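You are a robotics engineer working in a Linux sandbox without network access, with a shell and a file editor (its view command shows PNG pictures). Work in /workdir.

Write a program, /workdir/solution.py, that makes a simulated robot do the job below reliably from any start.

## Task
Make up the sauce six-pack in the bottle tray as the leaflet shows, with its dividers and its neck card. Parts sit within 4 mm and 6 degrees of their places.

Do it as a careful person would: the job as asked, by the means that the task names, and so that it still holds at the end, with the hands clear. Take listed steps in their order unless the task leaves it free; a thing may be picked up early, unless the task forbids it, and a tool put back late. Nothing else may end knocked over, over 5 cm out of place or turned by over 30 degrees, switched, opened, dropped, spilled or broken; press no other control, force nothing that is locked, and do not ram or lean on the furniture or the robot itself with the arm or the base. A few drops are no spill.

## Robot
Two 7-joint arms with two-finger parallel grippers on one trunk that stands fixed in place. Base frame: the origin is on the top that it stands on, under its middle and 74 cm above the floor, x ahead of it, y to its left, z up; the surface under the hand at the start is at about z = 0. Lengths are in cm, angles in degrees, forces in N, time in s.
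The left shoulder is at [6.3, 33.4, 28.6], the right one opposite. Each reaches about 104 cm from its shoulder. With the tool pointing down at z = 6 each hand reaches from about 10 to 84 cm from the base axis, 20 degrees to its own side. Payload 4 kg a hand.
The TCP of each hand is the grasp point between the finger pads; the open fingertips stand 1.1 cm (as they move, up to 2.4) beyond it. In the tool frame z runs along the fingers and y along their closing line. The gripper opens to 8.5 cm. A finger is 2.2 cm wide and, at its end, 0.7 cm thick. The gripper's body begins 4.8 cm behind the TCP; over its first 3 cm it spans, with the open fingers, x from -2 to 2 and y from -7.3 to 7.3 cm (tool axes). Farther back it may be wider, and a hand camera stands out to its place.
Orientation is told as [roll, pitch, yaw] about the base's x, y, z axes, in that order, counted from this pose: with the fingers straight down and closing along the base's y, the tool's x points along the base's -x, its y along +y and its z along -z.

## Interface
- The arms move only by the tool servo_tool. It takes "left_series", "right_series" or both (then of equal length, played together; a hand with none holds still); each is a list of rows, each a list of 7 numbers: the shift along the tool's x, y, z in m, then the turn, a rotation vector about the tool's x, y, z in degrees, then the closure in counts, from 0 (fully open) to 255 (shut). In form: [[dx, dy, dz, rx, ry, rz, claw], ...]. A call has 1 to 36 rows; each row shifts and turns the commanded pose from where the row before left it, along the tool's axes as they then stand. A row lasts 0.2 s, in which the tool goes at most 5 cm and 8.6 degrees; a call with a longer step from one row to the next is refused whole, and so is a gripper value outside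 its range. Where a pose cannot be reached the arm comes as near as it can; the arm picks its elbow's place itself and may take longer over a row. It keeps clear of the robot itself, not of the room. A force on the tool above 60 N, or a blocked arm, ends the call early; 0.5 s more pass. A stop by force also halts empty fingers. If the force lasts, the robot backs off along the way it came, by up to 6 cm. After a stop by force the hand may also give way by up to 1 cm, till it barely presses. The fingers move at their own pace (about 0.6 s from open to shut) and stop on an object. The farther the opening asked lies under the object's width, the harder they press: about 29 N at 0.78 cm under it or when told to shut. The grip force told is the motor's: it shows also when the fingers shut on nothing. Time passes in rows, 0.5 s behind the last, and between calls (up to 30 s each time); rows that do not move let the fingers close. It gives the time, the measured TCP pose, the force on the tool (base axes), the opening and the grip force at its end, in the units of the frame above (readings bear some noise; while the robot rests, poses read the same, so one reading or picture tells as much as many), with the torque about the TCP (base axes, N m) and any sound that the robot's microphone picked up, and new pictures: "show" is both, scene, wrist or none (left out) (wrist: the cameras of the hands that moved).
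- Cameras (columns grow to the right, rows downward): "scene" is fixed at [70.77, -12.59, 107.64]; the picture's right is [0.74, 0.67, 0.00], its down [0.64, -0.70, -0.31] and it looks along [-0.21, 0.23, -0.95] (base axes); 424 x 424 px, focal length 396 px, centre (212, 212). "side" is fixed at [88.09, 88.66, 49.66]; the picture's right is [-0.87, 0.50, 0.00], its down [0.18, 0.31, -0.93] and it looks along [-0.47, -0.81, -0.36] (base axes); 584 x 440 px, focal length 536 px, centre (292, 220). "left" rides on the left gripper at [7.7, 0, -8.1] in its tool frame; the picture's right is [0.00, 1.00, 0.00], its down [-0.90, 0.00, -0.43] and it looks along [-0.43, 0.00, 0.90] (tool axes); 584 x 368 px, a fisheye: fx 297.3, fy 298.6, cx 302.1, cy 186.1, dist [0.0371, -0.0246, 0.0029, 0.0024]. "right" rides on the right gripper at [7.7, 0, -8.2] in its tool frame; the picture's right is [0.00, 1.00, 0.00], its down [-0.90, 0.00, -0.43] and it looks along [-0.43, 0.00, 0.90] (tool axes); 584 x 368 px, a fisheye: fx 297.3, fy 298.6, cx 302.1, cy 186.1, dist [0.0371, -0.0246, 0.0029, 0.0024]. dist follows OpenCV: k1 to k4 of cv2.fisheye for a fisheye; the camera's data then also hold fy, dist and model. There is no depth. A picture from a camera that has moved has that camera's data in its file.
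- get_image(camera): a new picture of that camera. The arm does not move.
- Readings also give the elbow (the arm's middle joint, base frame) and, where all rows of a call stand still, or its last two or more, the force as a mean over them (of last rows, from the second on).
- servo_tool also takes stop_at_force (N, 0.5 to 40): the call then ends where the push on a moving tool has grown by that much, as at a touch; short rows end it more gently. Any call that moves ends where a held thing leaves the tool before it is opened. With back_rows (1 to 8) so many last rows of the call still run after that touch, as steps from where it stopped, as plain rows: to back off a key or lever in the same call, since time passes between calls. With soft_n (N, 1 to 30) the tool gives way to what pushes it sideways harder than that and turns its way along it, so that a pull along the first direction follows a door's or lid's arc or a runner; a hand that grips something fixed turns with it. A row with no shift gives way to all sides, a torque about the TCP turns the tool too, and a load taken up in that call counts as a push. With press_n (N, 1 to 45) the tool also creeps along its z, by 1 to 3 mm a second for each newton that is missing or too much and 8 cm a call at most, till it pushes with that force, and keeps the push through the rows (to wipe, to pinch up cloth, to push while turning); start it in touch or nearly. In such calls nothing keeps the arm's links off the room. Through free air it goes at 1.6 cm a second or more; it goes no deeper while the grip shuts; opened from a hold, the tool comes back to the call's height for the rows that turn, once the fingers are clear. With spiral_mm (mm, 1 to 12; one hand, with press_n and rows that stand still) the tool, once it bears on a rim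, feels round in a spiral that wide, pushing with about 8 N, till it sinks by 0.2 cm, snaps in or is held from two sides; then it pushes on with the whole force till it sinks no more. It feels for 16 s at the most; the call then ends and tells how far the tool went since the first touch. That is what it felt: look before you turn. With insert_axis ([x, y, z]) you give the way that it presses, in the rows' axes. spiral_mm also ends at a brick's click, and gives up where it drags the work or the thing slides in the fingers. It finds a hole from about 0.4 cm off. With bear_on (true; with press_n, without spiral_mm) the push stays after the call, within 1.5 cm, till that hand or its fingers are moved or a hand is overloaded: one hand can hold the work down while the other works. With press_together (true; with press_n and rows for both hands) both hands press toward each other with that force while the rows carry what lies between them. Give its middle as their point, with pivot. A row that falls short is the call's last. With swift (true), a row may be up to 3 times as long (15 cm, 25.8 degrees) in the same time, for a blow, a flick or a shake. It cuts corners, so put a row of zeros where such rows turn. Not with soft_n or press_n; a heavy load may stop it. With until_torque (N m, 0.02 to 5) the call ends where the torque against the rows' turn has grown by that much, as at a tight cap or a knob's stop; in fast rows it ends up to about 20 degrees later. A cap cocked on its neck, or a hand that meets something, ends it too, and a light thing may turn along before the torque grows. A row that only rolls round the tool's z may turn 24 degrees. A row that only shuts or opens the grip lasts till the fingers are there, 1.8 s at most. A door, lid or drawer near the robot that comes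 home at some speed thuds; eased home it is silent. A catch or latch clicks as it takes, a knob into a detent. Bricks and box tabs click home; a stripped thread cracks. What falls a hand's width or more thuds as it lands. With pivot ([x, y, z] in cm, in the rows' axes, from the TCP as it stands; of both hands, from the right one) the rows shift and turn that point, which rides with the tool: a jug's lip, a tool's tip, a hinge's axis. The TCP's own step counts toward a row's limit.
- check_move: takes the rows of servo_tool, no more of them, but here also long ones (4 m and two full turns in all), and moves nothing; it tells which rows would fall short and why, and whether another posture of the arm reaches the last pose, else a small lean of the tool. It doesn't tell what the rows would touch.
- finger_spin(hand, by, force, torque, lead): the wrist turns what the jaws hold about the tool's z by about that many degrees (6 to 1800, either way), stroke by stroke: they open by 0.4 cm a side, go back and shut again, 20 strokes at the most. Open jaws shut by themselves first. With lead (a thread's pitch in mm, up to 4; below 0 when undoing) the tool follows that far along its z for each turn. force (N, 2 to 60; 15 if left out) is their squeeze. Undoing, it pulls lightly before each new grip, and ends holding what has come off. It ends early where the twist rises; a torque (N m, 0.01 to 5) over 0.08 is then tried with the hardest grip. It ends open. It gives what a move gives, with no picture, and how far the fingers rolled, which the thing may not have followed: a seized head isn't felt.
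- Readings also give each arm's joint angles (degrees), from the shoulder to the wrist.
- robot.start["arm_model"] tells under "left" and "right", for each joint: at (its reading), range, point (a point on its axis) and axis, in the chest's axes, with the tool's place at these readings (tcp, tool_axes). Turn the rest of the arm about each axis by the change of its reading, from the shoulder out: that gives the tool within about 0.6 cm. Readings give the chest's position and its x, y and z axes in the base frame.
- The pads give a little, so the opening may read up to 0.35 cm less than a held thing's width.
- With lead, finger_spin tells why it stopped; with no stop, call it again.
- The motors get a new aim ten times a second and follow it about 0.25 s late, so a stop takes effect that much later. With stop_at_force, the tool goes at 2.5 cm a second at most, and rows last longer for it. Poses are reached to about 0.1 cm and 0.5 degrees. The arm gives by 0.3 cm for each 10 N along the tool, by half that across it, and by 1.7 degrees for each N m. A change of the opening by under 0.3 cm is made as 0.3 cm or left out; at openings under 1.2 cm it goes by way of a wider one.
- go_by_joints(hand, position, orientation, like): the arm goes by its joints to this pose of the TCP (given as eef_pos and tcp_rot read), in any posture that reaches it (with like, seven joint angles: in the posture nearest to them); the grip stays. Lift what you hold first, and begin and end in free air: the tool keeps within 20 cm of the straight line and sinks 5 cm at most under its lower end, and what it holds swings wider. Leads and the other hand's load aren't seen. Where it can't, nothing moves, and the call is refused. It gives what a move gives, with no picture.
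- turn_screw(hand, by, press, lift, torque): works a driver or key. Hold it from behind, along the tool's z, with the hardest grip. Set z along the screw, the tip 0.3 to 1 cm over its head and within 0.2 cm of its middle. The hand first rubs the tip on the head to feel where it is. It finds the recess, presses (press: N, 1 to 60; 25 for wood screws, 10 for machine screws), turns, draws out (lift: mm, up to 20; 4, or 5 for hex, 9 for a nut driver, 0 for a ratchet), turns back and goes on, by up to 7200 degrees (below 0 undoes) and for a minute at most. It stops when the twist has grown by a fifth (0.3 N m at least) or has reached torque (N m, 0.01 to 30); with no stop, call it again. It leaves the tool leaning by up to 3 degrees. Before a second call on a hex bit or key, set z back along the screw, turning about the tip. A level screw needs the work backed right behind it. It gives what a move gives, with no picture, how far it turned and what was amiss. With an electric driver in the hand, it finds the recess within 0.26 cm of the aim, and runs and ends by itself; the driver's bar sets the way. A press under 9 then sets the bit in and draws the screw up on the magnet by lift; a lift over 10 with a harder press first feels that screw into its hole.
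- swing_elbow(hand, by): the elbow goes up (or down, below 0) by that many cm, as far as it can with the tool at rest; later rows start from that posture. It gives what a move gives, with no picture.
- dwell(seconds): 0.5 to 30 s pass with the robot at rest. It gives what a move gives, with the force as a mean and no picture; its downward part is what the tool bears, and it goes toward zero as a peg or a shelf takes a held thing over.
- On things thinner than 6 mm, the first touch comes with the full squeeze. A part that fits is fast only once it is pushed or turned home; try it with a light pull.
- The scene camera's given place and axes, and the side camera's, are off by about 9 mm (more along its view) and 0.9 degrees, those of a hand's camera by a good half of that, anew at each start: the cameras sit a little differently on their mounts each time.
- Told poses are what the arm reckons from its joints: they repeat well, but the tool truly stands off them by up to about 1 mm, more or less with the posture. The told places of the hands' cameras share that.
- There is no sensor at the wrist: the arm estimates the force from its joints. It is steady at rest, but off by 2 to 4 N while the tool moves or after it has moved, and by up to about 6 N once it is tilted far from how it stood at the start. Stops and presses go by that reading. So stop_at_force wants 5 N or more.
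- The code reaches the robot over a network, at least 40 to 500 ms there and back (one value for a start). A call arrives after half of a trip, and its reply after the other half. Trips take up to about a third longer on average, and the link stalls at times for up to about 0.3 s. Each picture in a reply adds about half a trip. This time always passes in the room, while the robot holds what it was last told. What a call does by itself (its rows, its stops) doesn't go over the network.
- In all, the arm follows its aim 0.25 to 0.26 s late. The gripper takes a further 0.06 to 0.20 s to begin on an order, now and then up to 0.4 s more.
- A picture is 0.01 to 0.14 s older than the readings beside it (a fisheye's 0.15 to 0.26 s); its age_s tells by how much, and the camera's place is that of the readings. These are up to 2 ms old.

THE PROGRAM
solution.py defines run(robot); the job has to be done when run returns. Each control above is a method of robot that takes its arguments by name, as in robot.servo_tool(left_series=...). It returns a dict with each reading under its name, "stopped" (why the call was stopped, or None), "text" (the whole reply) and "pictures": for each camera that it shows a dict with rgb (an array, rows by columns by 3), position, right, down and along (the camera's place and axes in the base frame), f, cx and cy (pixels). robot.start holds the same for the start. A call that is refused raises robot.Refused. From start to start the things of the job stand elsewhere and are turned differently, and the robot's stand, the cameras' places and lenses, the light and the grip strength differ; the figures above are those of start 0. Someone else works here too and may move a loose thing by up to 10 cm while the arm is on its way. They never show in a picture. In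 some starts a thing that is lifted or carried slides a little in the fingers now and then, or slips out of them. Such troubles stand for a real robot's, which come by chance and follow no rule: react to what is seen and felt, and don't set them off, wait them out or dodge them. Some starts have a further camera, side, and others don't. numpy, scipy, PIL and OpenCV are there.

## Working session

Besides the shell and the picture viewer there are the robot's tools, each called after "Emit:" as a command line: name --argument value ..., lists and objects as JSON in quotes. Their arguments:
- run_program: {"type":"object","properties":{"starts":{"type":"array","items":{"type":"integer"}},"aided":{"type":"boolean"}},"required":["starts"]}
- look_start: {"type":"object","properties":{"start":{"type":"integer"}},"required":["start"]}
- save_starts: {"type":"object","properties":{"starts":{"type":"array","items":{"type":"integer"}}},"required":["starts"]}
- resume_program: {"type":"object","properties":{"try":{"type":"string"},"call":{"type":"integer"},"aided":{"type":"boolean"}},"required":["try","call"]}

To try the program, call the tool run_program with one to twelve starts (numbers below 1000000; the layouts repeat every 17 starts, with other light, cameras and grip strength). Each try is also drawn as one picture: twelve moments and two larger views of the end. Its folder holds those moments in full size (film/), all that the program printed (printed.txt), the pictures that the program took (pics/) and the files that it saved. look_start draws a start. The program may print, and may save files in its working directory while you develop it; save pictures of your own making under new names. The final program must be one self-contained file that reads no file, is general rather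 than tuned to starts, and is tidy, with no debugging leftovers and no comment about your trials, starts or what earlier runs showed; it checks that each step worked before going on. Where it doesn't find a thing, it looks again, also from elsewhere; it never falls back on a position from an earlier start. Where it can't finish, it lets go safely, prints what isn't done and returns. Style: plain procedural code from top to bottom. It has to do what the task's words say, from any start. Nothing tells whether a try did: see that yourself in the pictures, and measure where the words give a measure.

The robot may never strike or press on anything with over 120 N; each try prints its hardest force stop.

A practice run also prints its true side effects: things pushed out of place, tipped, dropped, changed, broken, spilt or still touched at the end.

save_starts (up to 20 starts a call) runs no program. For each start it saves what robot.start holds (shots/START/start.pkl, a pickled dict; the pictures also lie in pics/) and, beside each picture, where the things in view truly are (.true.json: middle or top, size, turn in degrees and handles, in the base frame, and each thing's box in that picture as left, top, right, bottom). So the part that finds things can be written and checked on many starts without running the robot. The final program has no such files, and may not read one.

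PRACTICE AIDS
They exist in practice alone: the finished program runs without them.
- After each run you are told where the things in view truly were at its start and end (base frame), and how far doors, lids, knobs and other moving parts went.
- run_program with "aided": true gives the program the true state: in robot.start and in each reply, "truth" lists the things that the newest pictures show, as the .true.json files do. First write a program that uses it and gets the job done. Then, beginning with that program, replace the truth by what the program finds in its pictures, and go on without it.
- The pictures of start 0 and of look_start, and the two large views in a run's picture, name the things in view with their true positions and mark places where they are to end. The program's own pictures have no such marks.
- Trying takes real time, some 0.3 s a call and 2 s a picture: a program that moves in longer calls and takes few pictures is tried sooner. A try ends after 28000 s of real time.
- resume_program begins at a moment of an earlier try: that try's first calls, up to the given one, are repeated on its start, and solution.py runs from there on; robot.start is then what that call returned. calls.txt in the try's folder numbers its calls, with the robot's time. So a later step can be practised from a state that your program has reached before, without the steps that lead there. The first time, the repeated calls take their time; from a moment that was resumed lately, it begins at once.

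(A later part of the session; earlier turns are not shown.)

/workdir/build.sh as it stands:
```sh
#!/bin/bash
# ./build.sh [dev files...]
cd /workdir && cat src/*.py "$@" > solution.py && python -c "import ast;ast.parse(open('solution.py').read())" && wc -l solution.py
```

```bash
cd /workdir && cat dev/hook.py dev/inject.py dev/sum.py; cat tmp/c.py; cat tmp/e.py
```

```text
# ================================================================ development logging
import pickle, copy, traceback, sys as _sys
LOG=[]; _lf=open('log.pkl','wb'); _sf=open('states.pkl','wb'); _f=open('log.txt','w'); _print=print; _J={}; _TRUTH={}; _N=[0]
np.set_printoptions(precision=2,suppress=True,linewidth=200)
def log(*a): _print(f"[{_J['job']['reading']['t'] if 'job' in _J else 0:6.1f} c{_N[0]}]",*a,file=_f,flush=True)
def print(*a): _print(*a); log('PRINT',*a)
def _kind(name):
    for k in ('long','short','green','red','yellow','card','tray','leaflet'):
        if k in name: return k
_H={'card':3.2,'long':2.9,'short':2.9,'tray':2.6,'leaflet':0,'rack':0}
def _err(thing):
    c=centre_of(thing)
    ts=sorted(_TRUTH.get(thing['kind'],[]),key=lambda t:norm(np.array(t['centre'])-c))
    s=f"{thing['kind']}{' LOST' if thing['lost'] else ''} at {c.round(2)} yaw {yaw_of(thing['pose']):.1f} lean {lean_of(thing['pose']):.0f}"
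    if ts:
        t=ts[0]; s+=f" err {(c-np.array(t['centre'])).round(2)} dyaw {((yaw_of(thing['pose'])-t['yaw']+90)%180-90) if thing['kind'] not in COLOURS else 0:.1f} tilt {t['tilt']}"
    return s
class _Robot:
    def __init__(s,r): s.r=r; s.start=r.start; s.Refused=r.Refused; s.note(r.start)
    def note(s,x):
        if x.get('truth'):
            for k in set(_kind(t['name']) for t in x['truth']): _TRUTH[k]=[t for t in x['truth'] if _kind(t['name'])==k]
            _J['truth']=x['truth']
    def __getattr__(s,n):
        def call(**k):
            _N[0]+=1
            try: x=getattr(s.r,n)(**k)
            except s.r.Refused as e:
                log('REFUSED',n,e); raise
            s.note(x)
            if x.get('stopped'): log('  stopped',n,x['stopped'][:150])
            for l in x.get('text','').split('\n'):
                if l.lower().startswith('sound') : log('  ',l[:120])
            return x
        return call
def _state(job): return copy.deepcopy({k:v for k,v in job.items() if k not in('robot','tray_views','reading')})
_view_of=view_of
def view_of(job,camera,picture):
    _J['job']=job
    v=_view_of(job,camera,picture)
    LOG.append(0); pickle.dump([dict(cam=camera,pic=picture,r={k:x for k,x in job['reading'].items() if k not in('pictures','truth')},truth=_J.get('truth'),call=_N[0],
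        tag='/'.join(f.name for f in traceback.extract_stack()[:-1] if f.name in _TRACED),mount=v['mount'].copy(),things=job['things'])],_lf); _lf.flush()
    v['n']=len(LOG)-1
    return v
_TRACED=set()
def _trace(name,before=None,after=None):
    if name not in globals(): return
    f=globals()[name]; _TRACED.add(name)
    def g(*a,**k):
        if before: log(name,before(*a,**k))
        t=time.process_time()
        try: r=f(*a,**k)
        except Trouble as e:
            log(name,'TROUBLE',e); raise
        if after: log(name,'->',after(r,*a,**k),f'({time.process_time()-t:.1f}s)')
        return r
    globals()[name]=g
_STATES={}
def _keep(job):
    pickle.dump({_N[0]:(_state(job),[v['n'] for v in job.get('tray_views',[])])},_sf); _sf.flush(); return ''
def _plan(p):
    if not p: return None
    if not p['put']: return f"DRAG {p['hand']} {p['shift']} "+_err(p['part'])
    return (f"{p['hand']} cost {p['cost']:.1f} grip {p['grip']['width']},{p['grip']['around']} lean {180-lean_of(p['grip']['tool']):.0f} to {p['place'][:3,3]} lean {lean_of(p['place']):.0f} | "
        +_err(p['part'])+(' ONWARD '+_plan(p['onward']) if p['onward'] else ''))
_trace('survey',None,lambda r,job:(_err(job['tray']),job['mounts']))
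_trace('find_things',None,lambda r,job,views:str(r)+''.join('\n      '+_err(t) for t in job['things']))
_trace('plan_step',lambda job,kind,*a:'======== '+kind+_keep(job),lambda p,*a:_plan(p))
_trace('approach',None,lambda r,job,plan:(bool(r),_err(plan['part'])))
_trace('set_grip',None,lambda r,job,hand,o:(hand,o,r))
_trace('take',None,lambda r,job,plan,*a:opening_of(job,plan['hand']))
_trace('aim_at_tray',None,lambda r,job,plan:twist(inv(tool_at(plan['place'],plan['put']))@r))
_trace('lower',None,lambda r,job,plan,goal,*a:(r,twist(inv(goal)@tool_pose(job,plan['hand'])),job['reading'][plan['hand']+'_ft_force']))
_trace('sits_right',None,lambda r,job,part,hand:(bool(r),len(LOG)-1,_err(part)))
_trace('free_hands',lambda job,*a:_keep(job))
_trace('drag',None,lambda r,job,plan:_err(plan['part']))
_trace('put_aside',lambda job,*a:'')
_trace('find_again',lambda job,thing:_keep(job)+_err(thing),lambda r,job,thing:_err(thing))
_trace('locate',None,lambda r,job,thing,views,*a:(bool(r),[v['n'] for v in views]))
def _trueoff(job):
    bs=[np.array(t['centre'])*(1,1,0) for k in COLOURS for t in _TRUTH.get(k,[])]
    if len(bs)!=6: return ''
    d=np.array([min([b-p[:3,3]*(1,1,0) for b in bs],key=norm) for k,p in places(job) if k in COLOURS]);return (d-d.mean(0))[:,:2].round(2).tolist()
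_trace('stray_bottle',None,lambda r,job:(r[0]['kind'],r[1][:2,3],r[2][:2],round(float(norm(r[2])),2),'true',_trueoff(job)))
_trace('pack_is_whole',None,lambda r,job:r)
_fitted=fitted
def fitted(views,kind,*a,**k):
    r=_fitted(views,kind,*a,**k)
    if len(views)<7: log('    fitted',[v.get('n') for v in views],_err(r[0]),r[1],round(r[2],2))
    return r
_is_gone=is_gone
def is_gone(job,thing,views):
    r=_is_gone(job,thing,views)
    if r: log('  GONE',[v.get('n') for v in views],_err(thing),evidence(scenes(job,views,thing),thing))
    return r
_sits=sits_right
_evidence=evidence
def sits_right(job,part,hand):
    global evidence
    def evidence(v,t):
        r=_evidence(v,t); log('    evidence',np.round(r,1)); return r
    try: return _sits(job,part,hand)
    finally: evidence=_evidence
_run=run
def run(robot):
    try: _run(_Robot(robot))
    except Exception:
        log(traceback.format_exc()); _print(traceback.format_exc()[-600:])
    finally:
        import resource
        if 'job' in _J: _print('t',_J['job']['reading']['t'],'calls',_N[0],'cpu',round(time.process_time()),'MB',resource.getrusage(resource.RUSAGE_SELF).ru_maxrss//1024)


# ================================================================ practice only: let go on the way
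_P={'long':.7,'short':.6,'card':.7,'green':.3,'red':.3,'yellow':.35}
_R={}
def _rng(job):
    if 'r' not in _R: _R['r']=np.random.default_rng(int(np.asarray(job['robot'].start['pictures']['scene']['rgb']).sum())+_N[0])
    return _R['r']
_transfer=transfer
def transfer(job,plan):
    rng=_rng(job);part,hand=plan['part'],plan['hand']
    if job['held'] or part.get('tested') or rng.random()>_P[part['kind']]:
        part['tested']=True
        return _transfer(job,plan)
    part['tested']=True
    take(job,plan)
    share=0 if rng.random()<.25 else rng.uniform(0,1.05)
    if share:
        held=burden(plan);room=surroundings(job,hand,opening_of(job,hand),solids_except(job,part),held['load'])
        way=[joints(job,hand)]+route(room,joints(job,hand),plan['put']['q'],held['keep'])
        x=min(share,.999)*(len(way)-1);i=int(x)
        follow(job,hand,way[1:i+1]+[way[i]+(x-i)*(way[i+1]-way[i])])
    log('INJECT',part['kind'],round(share,2),tool_pose(job,hand)[:3,3])
    set_grip(job,hand,plan['grip']['width']+.8);slide_to(job,hand,raised(job['aim'][hand],4));set_grip(job,hand,0)
    raise Trouble(f'INJECT {_N[0]}')
_plan_step=plan_step
def plan_step(job,kind,place):
    for part in loose_parts(job):
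        if part['kind']==kind and not stands(part) and not part.get('dragged'):
            part['dragged']=True
            p=plan_drag(job,part) if _rng(job).random()<.5 else None
            if p:
                job['drags']+=1;log('TEST',_plan(p));return p
    return _plan_step(job,kind,place)
import sys,glob,re
for d in sorted(glob.glob(f'/workdir/runs/{sys.argv[1]}_*'),key=lambda d:int(re.findall(r'\d+',d)[-1])):
    print('##',d.split('/')[-1])
    try: t=open(d+'/log.txt').read().split('\n')
    except: continue
    for l in t:
        if re.search(r'stopped|PRINT|find_again ->|REFUSED|Traceback|Error|approach -> \(False|sits_right -> \(False|GONE|INJECT|DRAG|drag ->|put_aside|ONWARD|plan_step -> .* grip (4.6|2.6,3.4)|find_things -> \[.+\]$',l): print('  ',l.replace('; the commanded pose is now the measured one','')[:int(sys.argv[2]) if len(sys.argv)>2 else 150])
exec(open('dev/lib.py').read())
for d in sorted(glob.glob('runs/00[89]_*'))[int(sys.argv[1])::2]:
    r=d.split('/')[-1];L=load(r)
    n=[i for i,l in enumerate(L) if l['things']][0]
    truth={}
    for l in L[:n]:
        for t in l['truth']: truth[t['name'],tuple(np.round(t['centre']))]=t
    for side in (1,0):
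        if side and not any(l['cam']=='side' for l in L[:n]): continue
        job=new_job(None,{**_st,**L[n]['r']});job['mounts']={};job['things']=[]
        views=[make_view(l['pic'],job['mounts'].setdefault(l['cam'],np.zeros(6)),robot_balls({'arms':ARMS,'reading':l['r']},l['cam'])) for l in L[:n] if side or l['cam']!='side']
        t0=time.time();miss=find_things(job,views);es=[]
        for t in job['things']:
            ts=[x for x in truth.values() if kind_of(x['name'])==t['kind']]
            if not ts: continue
            c=centre_of(t);x=min(ts,key=lambda x:norm(c[:2]-x['centre'][:2]))
            es.append(f"{t['kind'][:2]}{norm(c[:2]-x['centre'][:2]):.1f}"+(f"/{(yaw_of(t['pose'])-x['yaw']+90)%180-90:.0f}" if t['kind'] not in COLOURS else ''))
        print(r,len(views),miss,' '.join(es),f'{time.time()-t0:.0f}s',flush=True)
exec(open('dev/sim.py').read())
for n in range(int(sys.argv[1]),17,2):
    job=layout(n);out=[];t0=time.process_time()
    try:
        for _ in range(20):
            if not open_steps(job): break
            out.append(apply(job,plan_step(job,*open_steps(job)[0])))
    except Trouble as e: out.append(str(e))
    print(n,len(job['things']),' '.join(out),f'{time.process_time()-t0:.0f}s',flush=True)
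```

```bash
cd /workdir && export OMP_NUM_THREADS=1 && (timeout 560 python tmp/c.py 0 > tmp/c0.txt 2>&1 & timeout 560 python tmp/c.py 1 > tmp/c1.txt 2>&1; wait); cat tmp/c0.txt tmp/c1.txt
```

```text
008_start0 12 [] tr0.1/0 le0.2/-0 ca0.1/0 gr0.1 gr0.1 re0.1 re0.1 ye0.2 ye0.1 sh0.0/0 sh0.0/0 lo0.1/-0 7s
008_start0 10 [] tr0.1/0 le0.2/-0 ca0.1/0 gr0.1 gr0.1 re0.1 re0.1 ye0.1 ye0.2 sh0.0/0 sh0.0/0 lo0.1/-0 6s
008_start11 12 [] tr0.2/0 le0.3/-0 ca0.2/0 gr0.2 gr0.2 re0.2 re0.2 ye0.2 ye0.1 sh0.1/0 sh0.1/-0 lo0.2/-0 7s
008_start11 10 [] tr0.2/0 le0.3/-0 ca0.2/0 gr0.2 gr0.2 re0.2 re0.2 ye0.1 ye0.2 sh0.1/0 sh0.1/-0 lo0.3/-0 6s
009_start12 12 [] tr0.1/0 le0.1/0 ca0.3/-0 gr0.1 gr0.1 re0.1 re0.1 ye0.1 ye0.1 lo0.2/0 sh0.3/0 sh0.4/0 7s
009_start12 10 [] tr0.1/0 le0.0/0 ca0.3/-0 gr0.1 gr0.1 re0.1 re0.1 ye0.1 ye0.1 lo0.2/0 sh0.3/-0 sh0.3/-0 6s
009_start16 12 [] tr0.1/-0 le0.1/0 ca0.1/-0 gr0.1 gr0.2 re0.1 re0.2 ye0.1 ye0.2 lo0.1/-0 sh0.1/-0 sh0.1/0 7s
009_start16 10 [] tr0.1/0 le0.1/0 ca0.1/-0 gr0.1 gr0.2 re0.1 re0.2 ye0.1 ye0.2 lo0.1/0 sh0.1/-0 sh0.1/0 6s
009_start18 12 [] tr0.1/-0 le0.1/-1 ca0.1/0 gr0.0 gr0.1 re0.2 re0.0 ye0.2 ye0.0 sh0.1/-0 sh0.0/-0 lo0.1/0 7s
009_start18 10 [] tr0.2/-0 le0.1/-1 ca0.1/0 gr0.0 gr0.1 re0.1 re0.1 ye0.2 ye0.0 sh0.1/-0 sh0.0/-0 lo0.1/0 6s
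009_start2 12 [] tr0.0/0 le0.2/0 ca0.2/0 gr0.2 gr0.2 re0.1 re0.1 ye0.1 ye0.0 lo0.2/0 sh0.2/0 sh0.2/-0 7s
009_start2 10 [] tr0.0/0 le0.2/0 ca0.2/1 gr0.2 gr0.2 re0.1 re0.1 ye0.1 ye0.0 lo0.2/0 sh0.2/0 sh0.2/0 6s
009_start21 12 [] tr0.1/0 le0.2/0 ca0.1/-0 gr0.1 gr0.2 re0.1 re0.0 ye0.0 ye0.1 sh0.2/0 sh0.1/0 lo0.1/-0 7s
009_start21 10 [] tr0.1/0 le0.2/0 ca0.1/0 gr0.1 gr0.2 re0.1 re0.0 ye0.0 ye0.1 sh0.2/0 sh0.1/0 lo0.1/-0 6s
009_start4 12 [] tr0.2/0 le0.1/0 ca0.1/-0 gr0.2 gr0.2 re0.2 re0.2 ye0.1 ye0.1 sh0.1/0 sh0.2/0 lo0.2/-0 7s
009_start4 10 [] tr0.2/0 le0.1/0 ca0.1/-0 gr0.2 gr0.2 re0.2 re0.2 ye0.1 ye0.1 sh0.1/0 sh0.2/0 lo0.2/-0 6s
008_start1 12 [] tr0.2/0 le0.1/-0 ca0.1/0 gr0.2 gr0.2 re0.5 re0.1 ye0.2 ye0.3 sh0.1/0 sh0.1/0 lo0.1/0 7s
008_start1 10 [] tr0.2/-0 le0.1/-0 ca0.1/0 gr0.2 gr0.2 re0.5 re0.1 ye0.2 ye0.2 sh0.1/0 sh0.1/0 lo0.1/0 6s
008_start9 12 [] tr0.2/0 le0.2/0 ca0.2/0 gr0.2 gr0.2 re0.1 re0.1 ye0.2 ye0.2 lo0.2/-0 sh0.1/0 sh0.2/-0 7s
008_start9 10 [] tr0.2/0 le0.2/0 ca0.3/0 gr0.2 gr0.2 re0.1 re0.1 ye0.2 ye0.2 lo0.2/0 sh0.2/0 sh0.2/0 6s
009_start15 12 [] tr0.1/0 le0.2/0 ca0.1/0 gr0.1 gr0.0 re0.0 re0.1 ye0.1 ye0.1 lo0.2/0 sh0.2/-0 sh0.2/-0 7s
009_start15 10 [] tr0.1/0 le0.2/0 ca0.1/0 gr0.1 gr0.0 re0.0 re0.1 ye0.1 ye0.1 lo0.2/0 sh0.2/0 sh0.2/-0 6s
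009_start17 12 [] tr0.2/-0 le0.2/-0 ca0.2/-0 gr0.1 gr0.2 re0.2 re0.2 ye0.2 ye0.3 sh0.2/-0 sh0.2/0 lo0.2/-0 7s
009_start17 10 [] tr0.2/0 le0.2/-0 ca0.2/-0 gr0.1 gr0.2 re0.2 re0.2 ye0.2 ye0.3 sh0.2/-0 sh0.2/0 lo0.2/-0 6s
009_start19 12 [] tr0.2/-0 le0.1/0 ca0.2/-0 gr0.0 gr0.1 re0.1 re0.1 ye0.1 ye0.1 lo0.2/-0 sh0.1/-0 sh0.2/-0 7s
009_start19 10 [] tr0.2/-0 le0.1/0 ca0.2/-0 gr0.1 gr0.0 re0.1 re0.1 ye0.1 ye0.2 lo0.2/-0 sh0.2/-0 sh0.2/-0 6s
009_start20 12 [] tr0.1/0 le0.2/0 ca0.1/-0 gr0.2 gr0.1 re0.1 re0.1 ye0.1 ye0.1 sh0.1/0 sh0.1/0 lo0.1/0 7s
009_start20 10 [] tr0.1/0 le0.2/0 ca0.1/-0 gr0.2 gr0.1 re0.1 re0.1 ye0.1 ye0.1 sh0.1/0 sh0.1/0 lo0.1/0 6s
009_start3 12 [] tr0.1/0 le0.2/0 ca0.2/0 gr0.3 gr0.1 re0.4 re0.1 ye0.3 ye0.1 sh0.2/-0 sh0.2/0 lo0.2/0 7s
009_start3 10 [] tr0.1/0 le0.2/0 ca0.1/0 gr0.3 gr0.1 re0.4 re0.1 ye0.1 ye0.3 sh0.2/-0 sh0.2/0 lo0.2/0 6s
009_start5 12 [] tr0.2/0 le0.3/-0 ca0.2/-0 gr0.0 gr0.0 re0.1 re0.0 ye0.1 ye0.1 lo0.3/0 sh0.3/0 sh0.3/0 7s
009_start5 10 [] tr0.2/0 le0.3/-0 ca0.2/-0 gr0.0 gr0.0 re0.1 re0.0 ye0.1 ye0.1 lo0.3/0 sh0.3/0 sh0.3/0 6s
```

```bash
cd /workdir && cat src/30_vision.py
```

```text
# ---------------------------------------------------------------- pictures

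DARK, TABLE, BROWN, PALE, GREEN, RED, YELLOW = range(7)
OWN_COLOURS = {"tray": (BROWN, RED), "rack": (BROWN,), "long": (PALE,), "short": (PALE,), "card": (PALE,),
               "leaflet": (PALE,), "green": (GREEN,), "red": (RED,), "yellow": (YELLOW,)}
OTHER_COLOURS = {"tray": (), "rack": (), "long": (BROWN,), "short": (BROWN,), "card": (BROWN,), "leaflet": (),
                 "green": (PALE,), "red": (PALE,), "yellow": (PALE, BROWN)}


def colour_labels(rgb):
    hue, saturation, value = cv2.split(cv2.cvtColor(cv2.GaussianBlur(rgb, (0, 0), 0.6), cv2.COLOR_RGB2HSV))
    hue = (hue + 60) % 360 - 60
    table = (hue > 175) & (hue < 260) & (saturation > 0.3) & (value > 0.1)
    return np.select(
        [table, (value < 0.08) | ((value < 0.26) & (saturation < 0.5)), saturation < 0.35,
         (hue < 17) | (hue > 260), hue > 68, (hue > 33) & (saturation > 0.76 - 0.012 * (hue - 35)), saturation > 0.46],
        [TABLE, DARK, PALE, RED, GREEN, YELLOW, BROWN], PALE).astype(np.uint8)


def make_view(picture, mount, robot):
    """A picture with its colour labels. mount corrects its camera's told pose; robot are balls round the arms."""
    told = np.eye(4)
    told[:3, :3] = Rotation.from_matrix(np.array([picture[k] for k in ("right", "down", "along")]).T).as_matrix()
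    told[:3, 3] = picture["position"]
    rgb = np.asarray(picture["rgb"], np.uint8)
    labels = colour_labels(rgb / np.float32(255))
    optics = {"focal": (picture["f"], picture.get("fy", picture["f"])), "centre": (picture["cx"], picture["cy"]),
              "fisheye": tuple(picture["dist"]) if picture.get("model") == "fisheye" else None}
    return {"told": told, "mount": mount, "robot": robot, "rgb": rgb, "labels": labels, "layers": {},
            "plain": labels == TABLE, "depth": np.broadcast_to(np.inf, labels.shape),
            "rays": rays_of(labels.shape, **optics), **optics}


def lens(fisheye, angle):
    """How far from the picture's centre, in focal lengths, a ray at an angle to its axis shows."""
    return np.tan(angle) if fisheye is None else angle * np.polyval([*fisheye[::-1], 1], angle ** 2)


@functools.lru_cache(4)
def rays_of(shape, focal, centre, fisheye):
    """The direction of each pixel, row by row, in the camera's frame."""
    flat = (np.indices(shape)[::-1].reshape(2, -1).T - centre) / focal
    out = norm(flat)[:, None] + 1e-9
    angles = np.linspace(0, 1.5, 300)
    angle = np.interp(out, lens(fisheye, angles), angles)
    return np.c_[flat / out * np.sin(angle), np.cos(angle)].astype(np.float32)


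def camera_pose(view):
    return view["told"] @ nudge(view["mount"])


def pixels(view, local):
    """Where points in the camera's frame show in its picture."""
    flat, depth = local[..., :2], local[..., 2:]
    out = norm(flat)[..., None] + 1e-9
    return view["centre"] + view["focal"] * flat / out * lens(view["fisheye"], np.minimum(np.arctan2(out, depth), 1.5))


def project(view, points):
    return pixels(view, carry(inv(camera_pose(view)), points))


def sample(image, spots):
    """The values of an image at spots, and zero outside it."""
    height, width = image.shape
    u, v = np.moveaxis(np.rint(np.clip(spots, -1, 1e4)).astype(int), -1, 0)
    inside = (u >= 0) & (u < width) & (v >= 0) & (v < height)
    return np.where(inside, image[v * inside, u * inside], image.dtype.type(0))


def grown(mask, size):
    return cv2.dilate(mask.astype(np.uint8), np.ones((size, size), np.uint8)) > 0


# ---------------------------------------------------------------- what the known things explain

def cast_rays(rays, eye, kind):
    """The rays from an eye, given in a thing's frame, that meet the thing, and how far they go."""
    origin, depth = eye[:3, 3], np.full(len(rays), np.inf, np.float32)
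    for corners, faces in faces_of(kind):
        toward = ((corners.mean(0) - origin) @ eye[:3, :3]).astype(np.float32)
        near = np.flatnonzero(toward @ toward - (rays @ toward) ** 2 < norm(corners - corners.mean(0)).max() ** 2)
        for batch in np.array_split(near, len(near) // 10000 + 1):
            slope = rays[batch] @ (faces[:, :3] @ eye[:3, :3]).T + 1e-9
            reach = -(faces[:, :3] @ origin + faces[:, 3]) / slope
            enter, leave = np.where(slope < 0, reach, 0).max(1), np.where(slope > 0, reach, np.inf).min(1)
            if kind in HOLES:
                hits = origin + enter[:, None] * (rays[batch] @ eye[:3, :3].T)
                leave[norm(hits[:, None] - HOLE_CENTRES).min(1) < 1.55] = 0
            depth[batch] = np.minimum(depth[batch], np.where(enter < leave, enter, np.inf))
    met = np.flatnonzero(depth < np.inf)
    return met.astype(np.int32), depth[met].astype(np.float16)


def depth_of(view, thing):
    """The distance from the camera to a thing at each pixel, infinite beside it."""
    eye = (inv(thing["pose"]) @ camera_pose(view)).astype(np.float32)
    key = thing["kind"], eye.tobytes()
    if key not in view["layers"]:
        view["layers"][key] = cast_rays(view["rays"], eye, thing["kind"])
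    depth = np.full(view["labels"].shape, np.inf, np.float32)
    np.put(depth, *view["layers"][key])
    return depth


def in_scene(view, things, table_edge):
    """A view that knows the depth of some things, and which of its pixels are plainly theirs or the table's.

    Its clues are the labels of the explained and of the unexplained pixels, without fringes, robot and floor.
    """
    labels = view["labels"]
    table = labels == TABLE
    depth, shown = np.full(labels.shape, np.inf, np.float32), np.zeros_like(labels)
    for thing in things:
        layer = depth_of(view, thing)
        shown[layer < depth] = sum(1 << c for c in (OWN_COLOURS[thing["kind"]][0], *OTHER_COLOURS[thing["kind"]]))
        depth = np.minimum(depth, layer)
    telling = cv2.fillPoly(np.zeros_like(labels), [project(view, table_edge).astype(np.int32)], 1)
    for *centre, radius in view["robot"]:
        ring = centre + 0.8 * radius * np.array(list(itertools.product((-1, 0, 1), repeat=3)))
        if carry(inv(camera_pose(view)), ring)[:, 2].min() > 0:
            cv2.fillConvexPoly(telling, cv2.convexHull(project(view, ring).astype(np.int32)), 0)
    plain = table.copy()
    for label in range(BROWN, YELLOW + 1):
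        plain |= (labels == label) & grown(shown >> label & 1, 5)
    mute = (labels == DARK) | ((labels == PALE) & (telling == 0))
    plain &= ~mute
    strange = grown(~grown(plain | mute, 3), 3)
    clues = labels * (plain & ~grown(strange | mute, 4)), labels * strange
    return {**view, "depth": np.where(table, np.inf, depth), "plain": plain, "clues": clues}


def evidence(views, thing):
    """The areas of a thing, in square cm over all views, that show its colours and that show what is behind it."""
    kind = thing["kind"]
    harmless = (DARK, *OWN_COLOURS[kind], *(OTHER_COLOURS[kind] if kind in COLOURS else ()))
    support = against = 0.0
    for view in views:
        plain, strange = view["clues"]
        depth = depth_of(view, thing)
        front = depth < view["depth"]
        size = np.where(front, depth, 0) / view["focal"][0]
        inner = cv2.distanceTransform(front.astype(np.uint8), cv2.DIST_L2, 3) * size > 0.35
        support += np.sum(size[np.isin(strange, OWN_COLOURS[kind])] ** 2)
        against += np.sum(size[inner & ~np.isin(plain, harmless)] ** 2)
    return float(support), float(against)


# ---------------------------------------------------------------- outlines

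def outline(view, kind, T):
    """Points along a thing's silhouette and a step outward from each, both in the thing's frame."""
    eye = carry(inv(T), camera_pose(view)[:3, 3])
    pieces, holes = SHAPES[kind], HOLES.get(kind, [])
    sight = np.concatenate(pieces) - eye
    sight = (sight / norm(sight)[:, None]).mean(0)
    axes = np.linalg.svd(sight[None])[2][1:]

    def flatten(points):
        return (points - eye) @ axes.T / np.maximum((points - eye) @ sight, 1e-3)[:, None]

    hulls = [p[cv2.convexHull(1e3 * flatten(p).astype(np.float32), returnPoints=False)[:, 0]] for p in pieces + holes]
    sides = [np.roll(flatten(hull), -1, 0) - flatten(hull) for hull in hulls]
    normals = [side[:, ::-1] * (1, -1) / (norm(side)[:, None] + 1e-12) for side in sides]
    spacing = 1.5 if kind in DIVIDER_HALF else 3.0
    points, outward = [], []
    for i, hull in enumerate(hulls):
        along = np.roll(hull, -1, 0) - hull
        ends = np.r_[0, np.cumsum(norm(np.cross(along, hull - eye)) / norm(hull - eye) ** 2 * view["focal"][0])]
        marks = np.arange(spacing / 2, ends[-1], spacing)
        edge = np.searchsorted(ends, marks) - 1
        p = hull[edge] + along[edge] * ((marks - ends[edge]) / np.diff(ends)[edge])[:, None]
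        across = np.cross(along[edge], p - eye)
        across *= (np.sign(np.sum(across * (normals[i][edge] @ axes), 1)) / (norm(across) + 1e-12))[:, None]
        free = np.ones(len(p), bool)
        for k in range(i >= len(pieces), len(pieces)):
            if k != i:
                free &= ((flatten(p)[:, None] - flatten(hulls[k])) * normals[k]).sum(2).max(1) > 0.004
        points.append(p[free])
        outward.append(across[free] * (1 if i < len(pieces) else -1))
    return np.concatenate(points), np.concatenate(outward)


EDGE_BLOOM = 0.2


def find_edges(view, kind, spots, normals, reach):
    """How far along its normal each spot is from the nearest edge of such a thing, in pixels.

    It is infinite where the background shows that the edge is missing, and NaN where the picture doesn't tell.
    """
    steps = np.arange(-reach - 4, reach + 3)
    lines = spots[:, None] + normals[:, None] * steps[:, None]
    labels = sample(view["labels"], lines)
    own = np.isin(labels, OWN_COLOURS[kind])
    beyond = sample(view["plain"], lines) & ~own
    missing = beyond[:, reach + 2].copy()
    if kind in COLOURS:
        own |= (labels == PALE) & np.roll(labels == TABLE, -3, 1)
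        beyond |= (labels == PALE) & ~own
    if kind in DIVIDER_HALF:
        own |= (labels == BROWN) & ~beyond
    own, beyond = (sliding_window_view(a, 7, 1) for a in (own, beyond))
    edge = (own[..., :4].sum(2) > (kind == "card") * 3) & np.all(beyond[..., 3:] == (False, False, True, True), 2)
    offsets = steps[4:-2][np.argmin(np.where(edge, np.abs(steps[4:-2]), 1e3), 1)] + 0.0
    for _ in range(2):
        grid = spots[:, None] + normals[:, None] * (offsets[:, None] + np.linspace(-2, 2, 9))[..., None]
        profile = cv2.remap(view["rgb"], grid.astype(np.float32), None, cv2.INTER_LINEAR) / 255
        inner, outer = profile[:, 0], profile[:, -1]
        other = outer - inner * (np.sum(outer * inner, 1) / (np.sum(inner * inner, 1) + 1e-6))[:, None]
        share = np.sum(profile * other[:, None], 2) / (np.sum(other * other, 1) + 1e-6)[:, None]
        offsets = offsets + 2.25 - 0.5 * np.clip(share, 0, 1).sum(1)
    return np.where(edge.any(1), offsets - EDGE_BLOOM, np.where(missing, np.inf, np.nan))


def sightings(view, thing, reach):
    """Compare a thing's silhouette with a picture.

    Returns the misses in pixels, and how they change with a nudge of the thing and of the camera.
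    """
    points, outward = outline(view, thing["kind"], thing["pose"])
    into = inv(camera_pose(view)) @ thing["pose"]
    local, outward_local = carry(into, points), outward @ into[:3, :3].T
    spots = pixels(view, local)
    seen = (local[:, 2] > 1) & (norm(local) < sample(view["depth"], spots) + 0.5)
    if thing["kind"] in COLOURS:
        seen &= points[:, 2] > BOTTLE_SHOULDER  # The glass below mirrors what is around it.
    if not seen.any():
        return np.zeros(0), np.zeros((0, 6)), np.zeros((0, 6))
    points, local, spots, outward_local = points[seen], local[seen], spots[seen], outward_local[seen]
    tangent = pixels(view, local + 1e-3 * np.cross(outward_local, local) / norm(local)[:, None]) - spots
    normals = tangent[:, ::-1] * (1, -1) / (norm(tangent)[:, None] + 1e-12)
    gain = np.sum((pixels(view, local + 1e-3 * outward_local) - spots) * normals, 1) / 1e-3
    misses = find_edges(view, thing["kind"], spots, normals * np.sign(gain)[:, None], reach)
    pull = outward_local * np.abs(gain)[:, None]
    own_pull = pull @ into[:3, :3]
    return (misses, np.c_[own_pull, np.radians(np.cross(points, own_pull))],
            -np.c_[pull, np.radians(np.cross(local, pull))])


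def doubt(*spreads, about=np.eye(4)):
    """The ways in which a pose may be off: shifts and turns of the frame about, as nudges of the thing."""
    return np.array([twist(about @ nudge(1e-3 * row) @ inv(about)) * 1e3 for row in np.diag(spreads)]).T


# How far a camera may be off: on its mount, then still with the arm's posture or, if fixed, away from the tray.
MOUNT_DOUBT = np.array([0.5, 0.5, 1.0, 0.6, 0.6, 0.6])
POSTURE_DOUBT = np.array([0.04, 0.04, 0.04, 0.05, 0.05, 0.05])
FIXED_DOUBT = MOUNT_DOUBT / 2


def fit(views, things, doubts, reaches=(8, 4, 2), mounts=()):
    """Nudge things, and the given camera mounts, until the silhouettes lie on the pictures' edges."""
    state = np.concatenate([np.zeros(6 * len(things)), *[m / MOUNT_DOUBT for m in mounts], np.zeros(6 * len(views))])
    blocks = np.arange(len(state)).reshape(-1, 6)
    poses = [thing["pose"] for thing in things]
    for reach in reaches:
        rows, misses = [], []
        for (v, view), (t, thing) in itertools.product(enumerate(views), enumerate(things)):
            miss, by_thing, by_camera = sightings(view, thing, reach)
            row = np.zeros((len(miss), len(state)))
            row[:, blocks[t]] = by_thing @ doubts[t]
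            row[:, blocks[v - len(views)]] = by_camera * (POSTURE_DOUBT if mounts or view["fisheye"] else FIXED_DOUBT)
            for m, mount in enumerate(mounts):
                if mount is view["mount"]:
                    row[:, blocks[len(things) + m]] = by_camera * MOUNT_DOUBT
            rows.append(row[np.isfinite(miss)])
            misses.append(miss[np.isfinite(miss)])
        rows, misses = np.concatenate(rows), np.concatenate(misses)
        state[6 * (len(things) + len(mounts)):] = 0
        left = misses
        for scale in np.array([2, 1, 0.6, 0.4, 0.4]) * reach:
            weighted = rows.T / (1 + (left / scale) ** 2) ** 2 / (0.5 + 0.2 * reach) ** 2
            step = np.linalg.solve(weighted @ rows + np.eye(len(state)), weighted @ misses - state)
            left = misses - rows @ step
        state += step
        for t, thing in enumerate(things):
            thing["pose"] = poses[t] @ nudge(doubts[t] @ state[blocks[t]])
        for m, mount in enumerate(mounts):
            mount[:] = state[blocks[len(things) + m]] * MOUNT_DOUBT


def agreement(views, thing):
    """How many points of a thing's outline lie on edges, and their share of those that can be judged."""
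    misses = np.concatenate([sightings(view, thing, 8)[0] for view in views])
    count = np.sum(np.abs(misses) < 1.8)
    return count, count / (np.sum(~np.isnan(misses)) + 3)


# ---------------------------------------------------------------- searching

CELL = 0.7
ROOM = ((-25, -75, 0), (100, 90, 28))


@functools.lru_cache(None)
def probes(kind):
    """Points in a thing and points in the air beside its edges, from its middle."""
    corners = np.concatenate(SHAPES[kind])
    points = np.random.default_rng(0).uniform(corners.min(0) - 3, corners.max(0) + 3, (30000, 3))
    faces = [np.unique(ConvexHull(piece).equations.round(4), axis=0) for piece in SHAPES[kind]]
    outside = np.array([np.sort(points @ f[:, :3].T + f[:, 3], 1)[:, -2:] for f in faces])
    gap = outside[..., 1].min(0)
    body = gap < 0
    halo = points[(gap > 1.4) & np.any((outside[..., 1] < 2.4) & (outside[..., 0] > -0.4), 0)][:80]
    if kind in HOLES:
        body &= norm(points[:, None] - HOLE_CENTRES).min(1) > 1.8
        halo = np.r_[halo, np.repeat(HOLE_CENTRES, 8, 0)]
    return points[body][:80] - middle_of(kind), halo - middle_of(kind)


def tally(views, low, high):
    """For the cells of a box: in how many pictures each colour shows there, explained and unexplained."""
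    marks = [np.arange(a, b, CELL, dtype=np.float32) for a, b in zip(low, high)]
    cells = np.stack(np.meshgrid(*marks, indexing="ij", copy=False), -1)
    counts = np.zeros((2, YELLOW + 1, *cells.shape[:3]), np.uint8)
    for view, row in itertools.product(views, range(len(cells))):
        local = carry(inv(camera_pose(view)), cells[row])
        spots = pixels(view, local)
        in_sight = norm(local) < sample(view["depth"], spots) + CELL
        for count, labels in zip(counts, view["clues"]):
            labels = sample(labels, spots) * in_sight
            for label in range(TABLE, YELLOW + 1):
                count[label, row] += labels == label
    return {"cells": cells, "plain": counts[0], "strange": counts[1]}


def hopes(space, kind):
    """For each cell: how much it looks filled by a thing of a kind, and how much it looks empty."""
    own = OWN_COLOURS[kind]
    through = space["plain"].sum(0, np.float32) - sum(space["plain"][label] for label in own)
    seen = through + sum(space["strange"]) + 0.5
    filled = (sum(space["strange"][label] for label in own) - 2 * through) / seen
    return filled, np.minimum((2.5 * through + 0.25) / seen, 1)


def mean_over(space, values, middles, attitudes, points):
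    """The mean of the cells' values under the points of a thing, for rows of its middles and attitudes."""
    spots = middles[:, None] + points @ np.swapaxes(attitudes, -1, -2) - space["cells"][0, 0, 0]
    i, j, k = np.moveaxis(np.clip(np.rint(spots / CELL).astype(int), 0, np.array(values.shape) - 1), -1, 0)
    above = spots[..., 2] > -0.7
    return np.sum(values[i, j, k] * above, 1) / np.maximum(above.sum(1), 1)


def distinct(kind, found, count):
    """The best of some (score, middle, attitude), no two at one spot, as scores and poses."""
    best = []
    for score, middle, attitude in sorted(found, key=lambda entry: -entry[0]):
        if len(best) < count and all(norm(middle - carry(pose, middle_of(kind))) > 4 for _, pose in best):
            pose = frame(*(middle - attitude @ middle_of(kind)))
            pose[:3, :3] = attitude
            best.append((float(score), pose))
    return best


def search(space, kind, rests, count, allowed=True):
    """Where a thing best explains the colours seen, in one of some resting poses shifted over the table."""
    filled, empty = hopes(space, kind)
    body, halo = probes(kind)
    found = []
    for rest in rests:
        attitude, height = rest[:3, :3], carry(rest, middle_of(kind))[2]
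        pivot = attitude @ body[np.argmin(norm(body))]
        layer = int((height + pivot[2]) / CELL + 0.5)
        middles = space["cells"][:, :, layer][(filled[:, :, layer] > 0.1) & allowed] - pivot
        middles[:, 2] = height
        middles = middles[np.argsort(-mean_over(space, filled, middles, attitude, body[:12]))[:1500]]
        scores = mean_over(space, filled, middles, attitude, body) * mean_over(space, empty, middles, attitude, halo)
        found += [(scores[i], middles[i], attitude) for i in np.argsort(-scores)[:200 * (count - 1) + 1]]
    return distinct(kind, found, count)


def search_freely(space, kind, seed):
    """The same for any pose: a swarm of guesses closes in on the best one."""
    filled, empty = hopes(space, kind)
    body, halo = probes(kind)
    random = np.random.default_rng(seed)
    likely = space["cells"][uniform_filter(filled, 3) > 0.3]
    if not len(likely):
        return []
    middles, attitudes = random.choice(likely, 8000), Rotation.random(8000, seed).as_matrix()
    for spread in np.geomspace(1.5, 0.12, 14):
        sunk = np.minimum((middles[:, 2:] + attitudes[:, 2] @ body.T).min(1), 0)
        scores = sunk + mean_over(space, filled, middles, attitudes, body)
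        scores = np.maximum(scores, 0) * mean_over(space, empty, middles, attitudes, halo)
        best = np.argsort(-scores)[:60]
        found = [(scores[best[0]], middles[best[0]], attitudes[best[0]])]
        steps = random.normal(0, spread, (1200, 6)) * (np.arange(1200) % 20 > 0)[:, None]
        middles = np.repeat(middles[best], 20, 0) + steps[:, :3]
        attitudes = Rotation.from_rotvec(0.2 * steps[:, 3:]).as_matrix() @ np.repeat(attitudes[best], 20, 0)
    return distinct(kind, found, 1)


def table_edge_in(views):
    """Points round the table, a little inside its edge."""
    spots = np.stack(np.meshgrid(*[np.arange(a, b, CELL) for a, b in zip(ROOM[0], (*ROOM[1][:2], CELL))]), -1)[:, :, 0]
    labels = np.array([sample(view["labels"], project(view, spots)) for view in views])
    bare = grown(~grown((labels == TABLE).sum(0) <= 0.4 * (labels != DARK).sum(0), 9), 9)
    if not bare.any():
        raise Trouble("the table is not to be seen")
    patches = cv2.connectedComponents(bare.astype(np.uint8))[1][bare]
    sizes = np.bincount(patches)
    middle, sides, angle = cv2.minAreaRect(spots[bare][sizes[patches] > 0.1 * sizes.max(), :2].astype(np.float32))
    corners = cv2.boxPoints((middle, (sides[0] - 4, sides[1] - 4), angle))
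    edge = np.concatenate([np.linspace(a, b, int(norm(b - a) / 3) + 1, endpoint=False)
                           for a, b in zip(corners, np.roll(corners, -1, 0))])
    return np.c_[edge, np.zeros(len(edge))]


def inside_edge(table_edge, points):
    """How far points are inside the table's edge."""
    faces = ConvexHull(table_edge[:, :2]).equations
    return -(points[..., :2] @ faces[:, :2].T + faces[:, 2]).max(-1)
```

```bash
cd /workdir && ./build.sh dev/hook.py
```

```text
2121 solution.py
```

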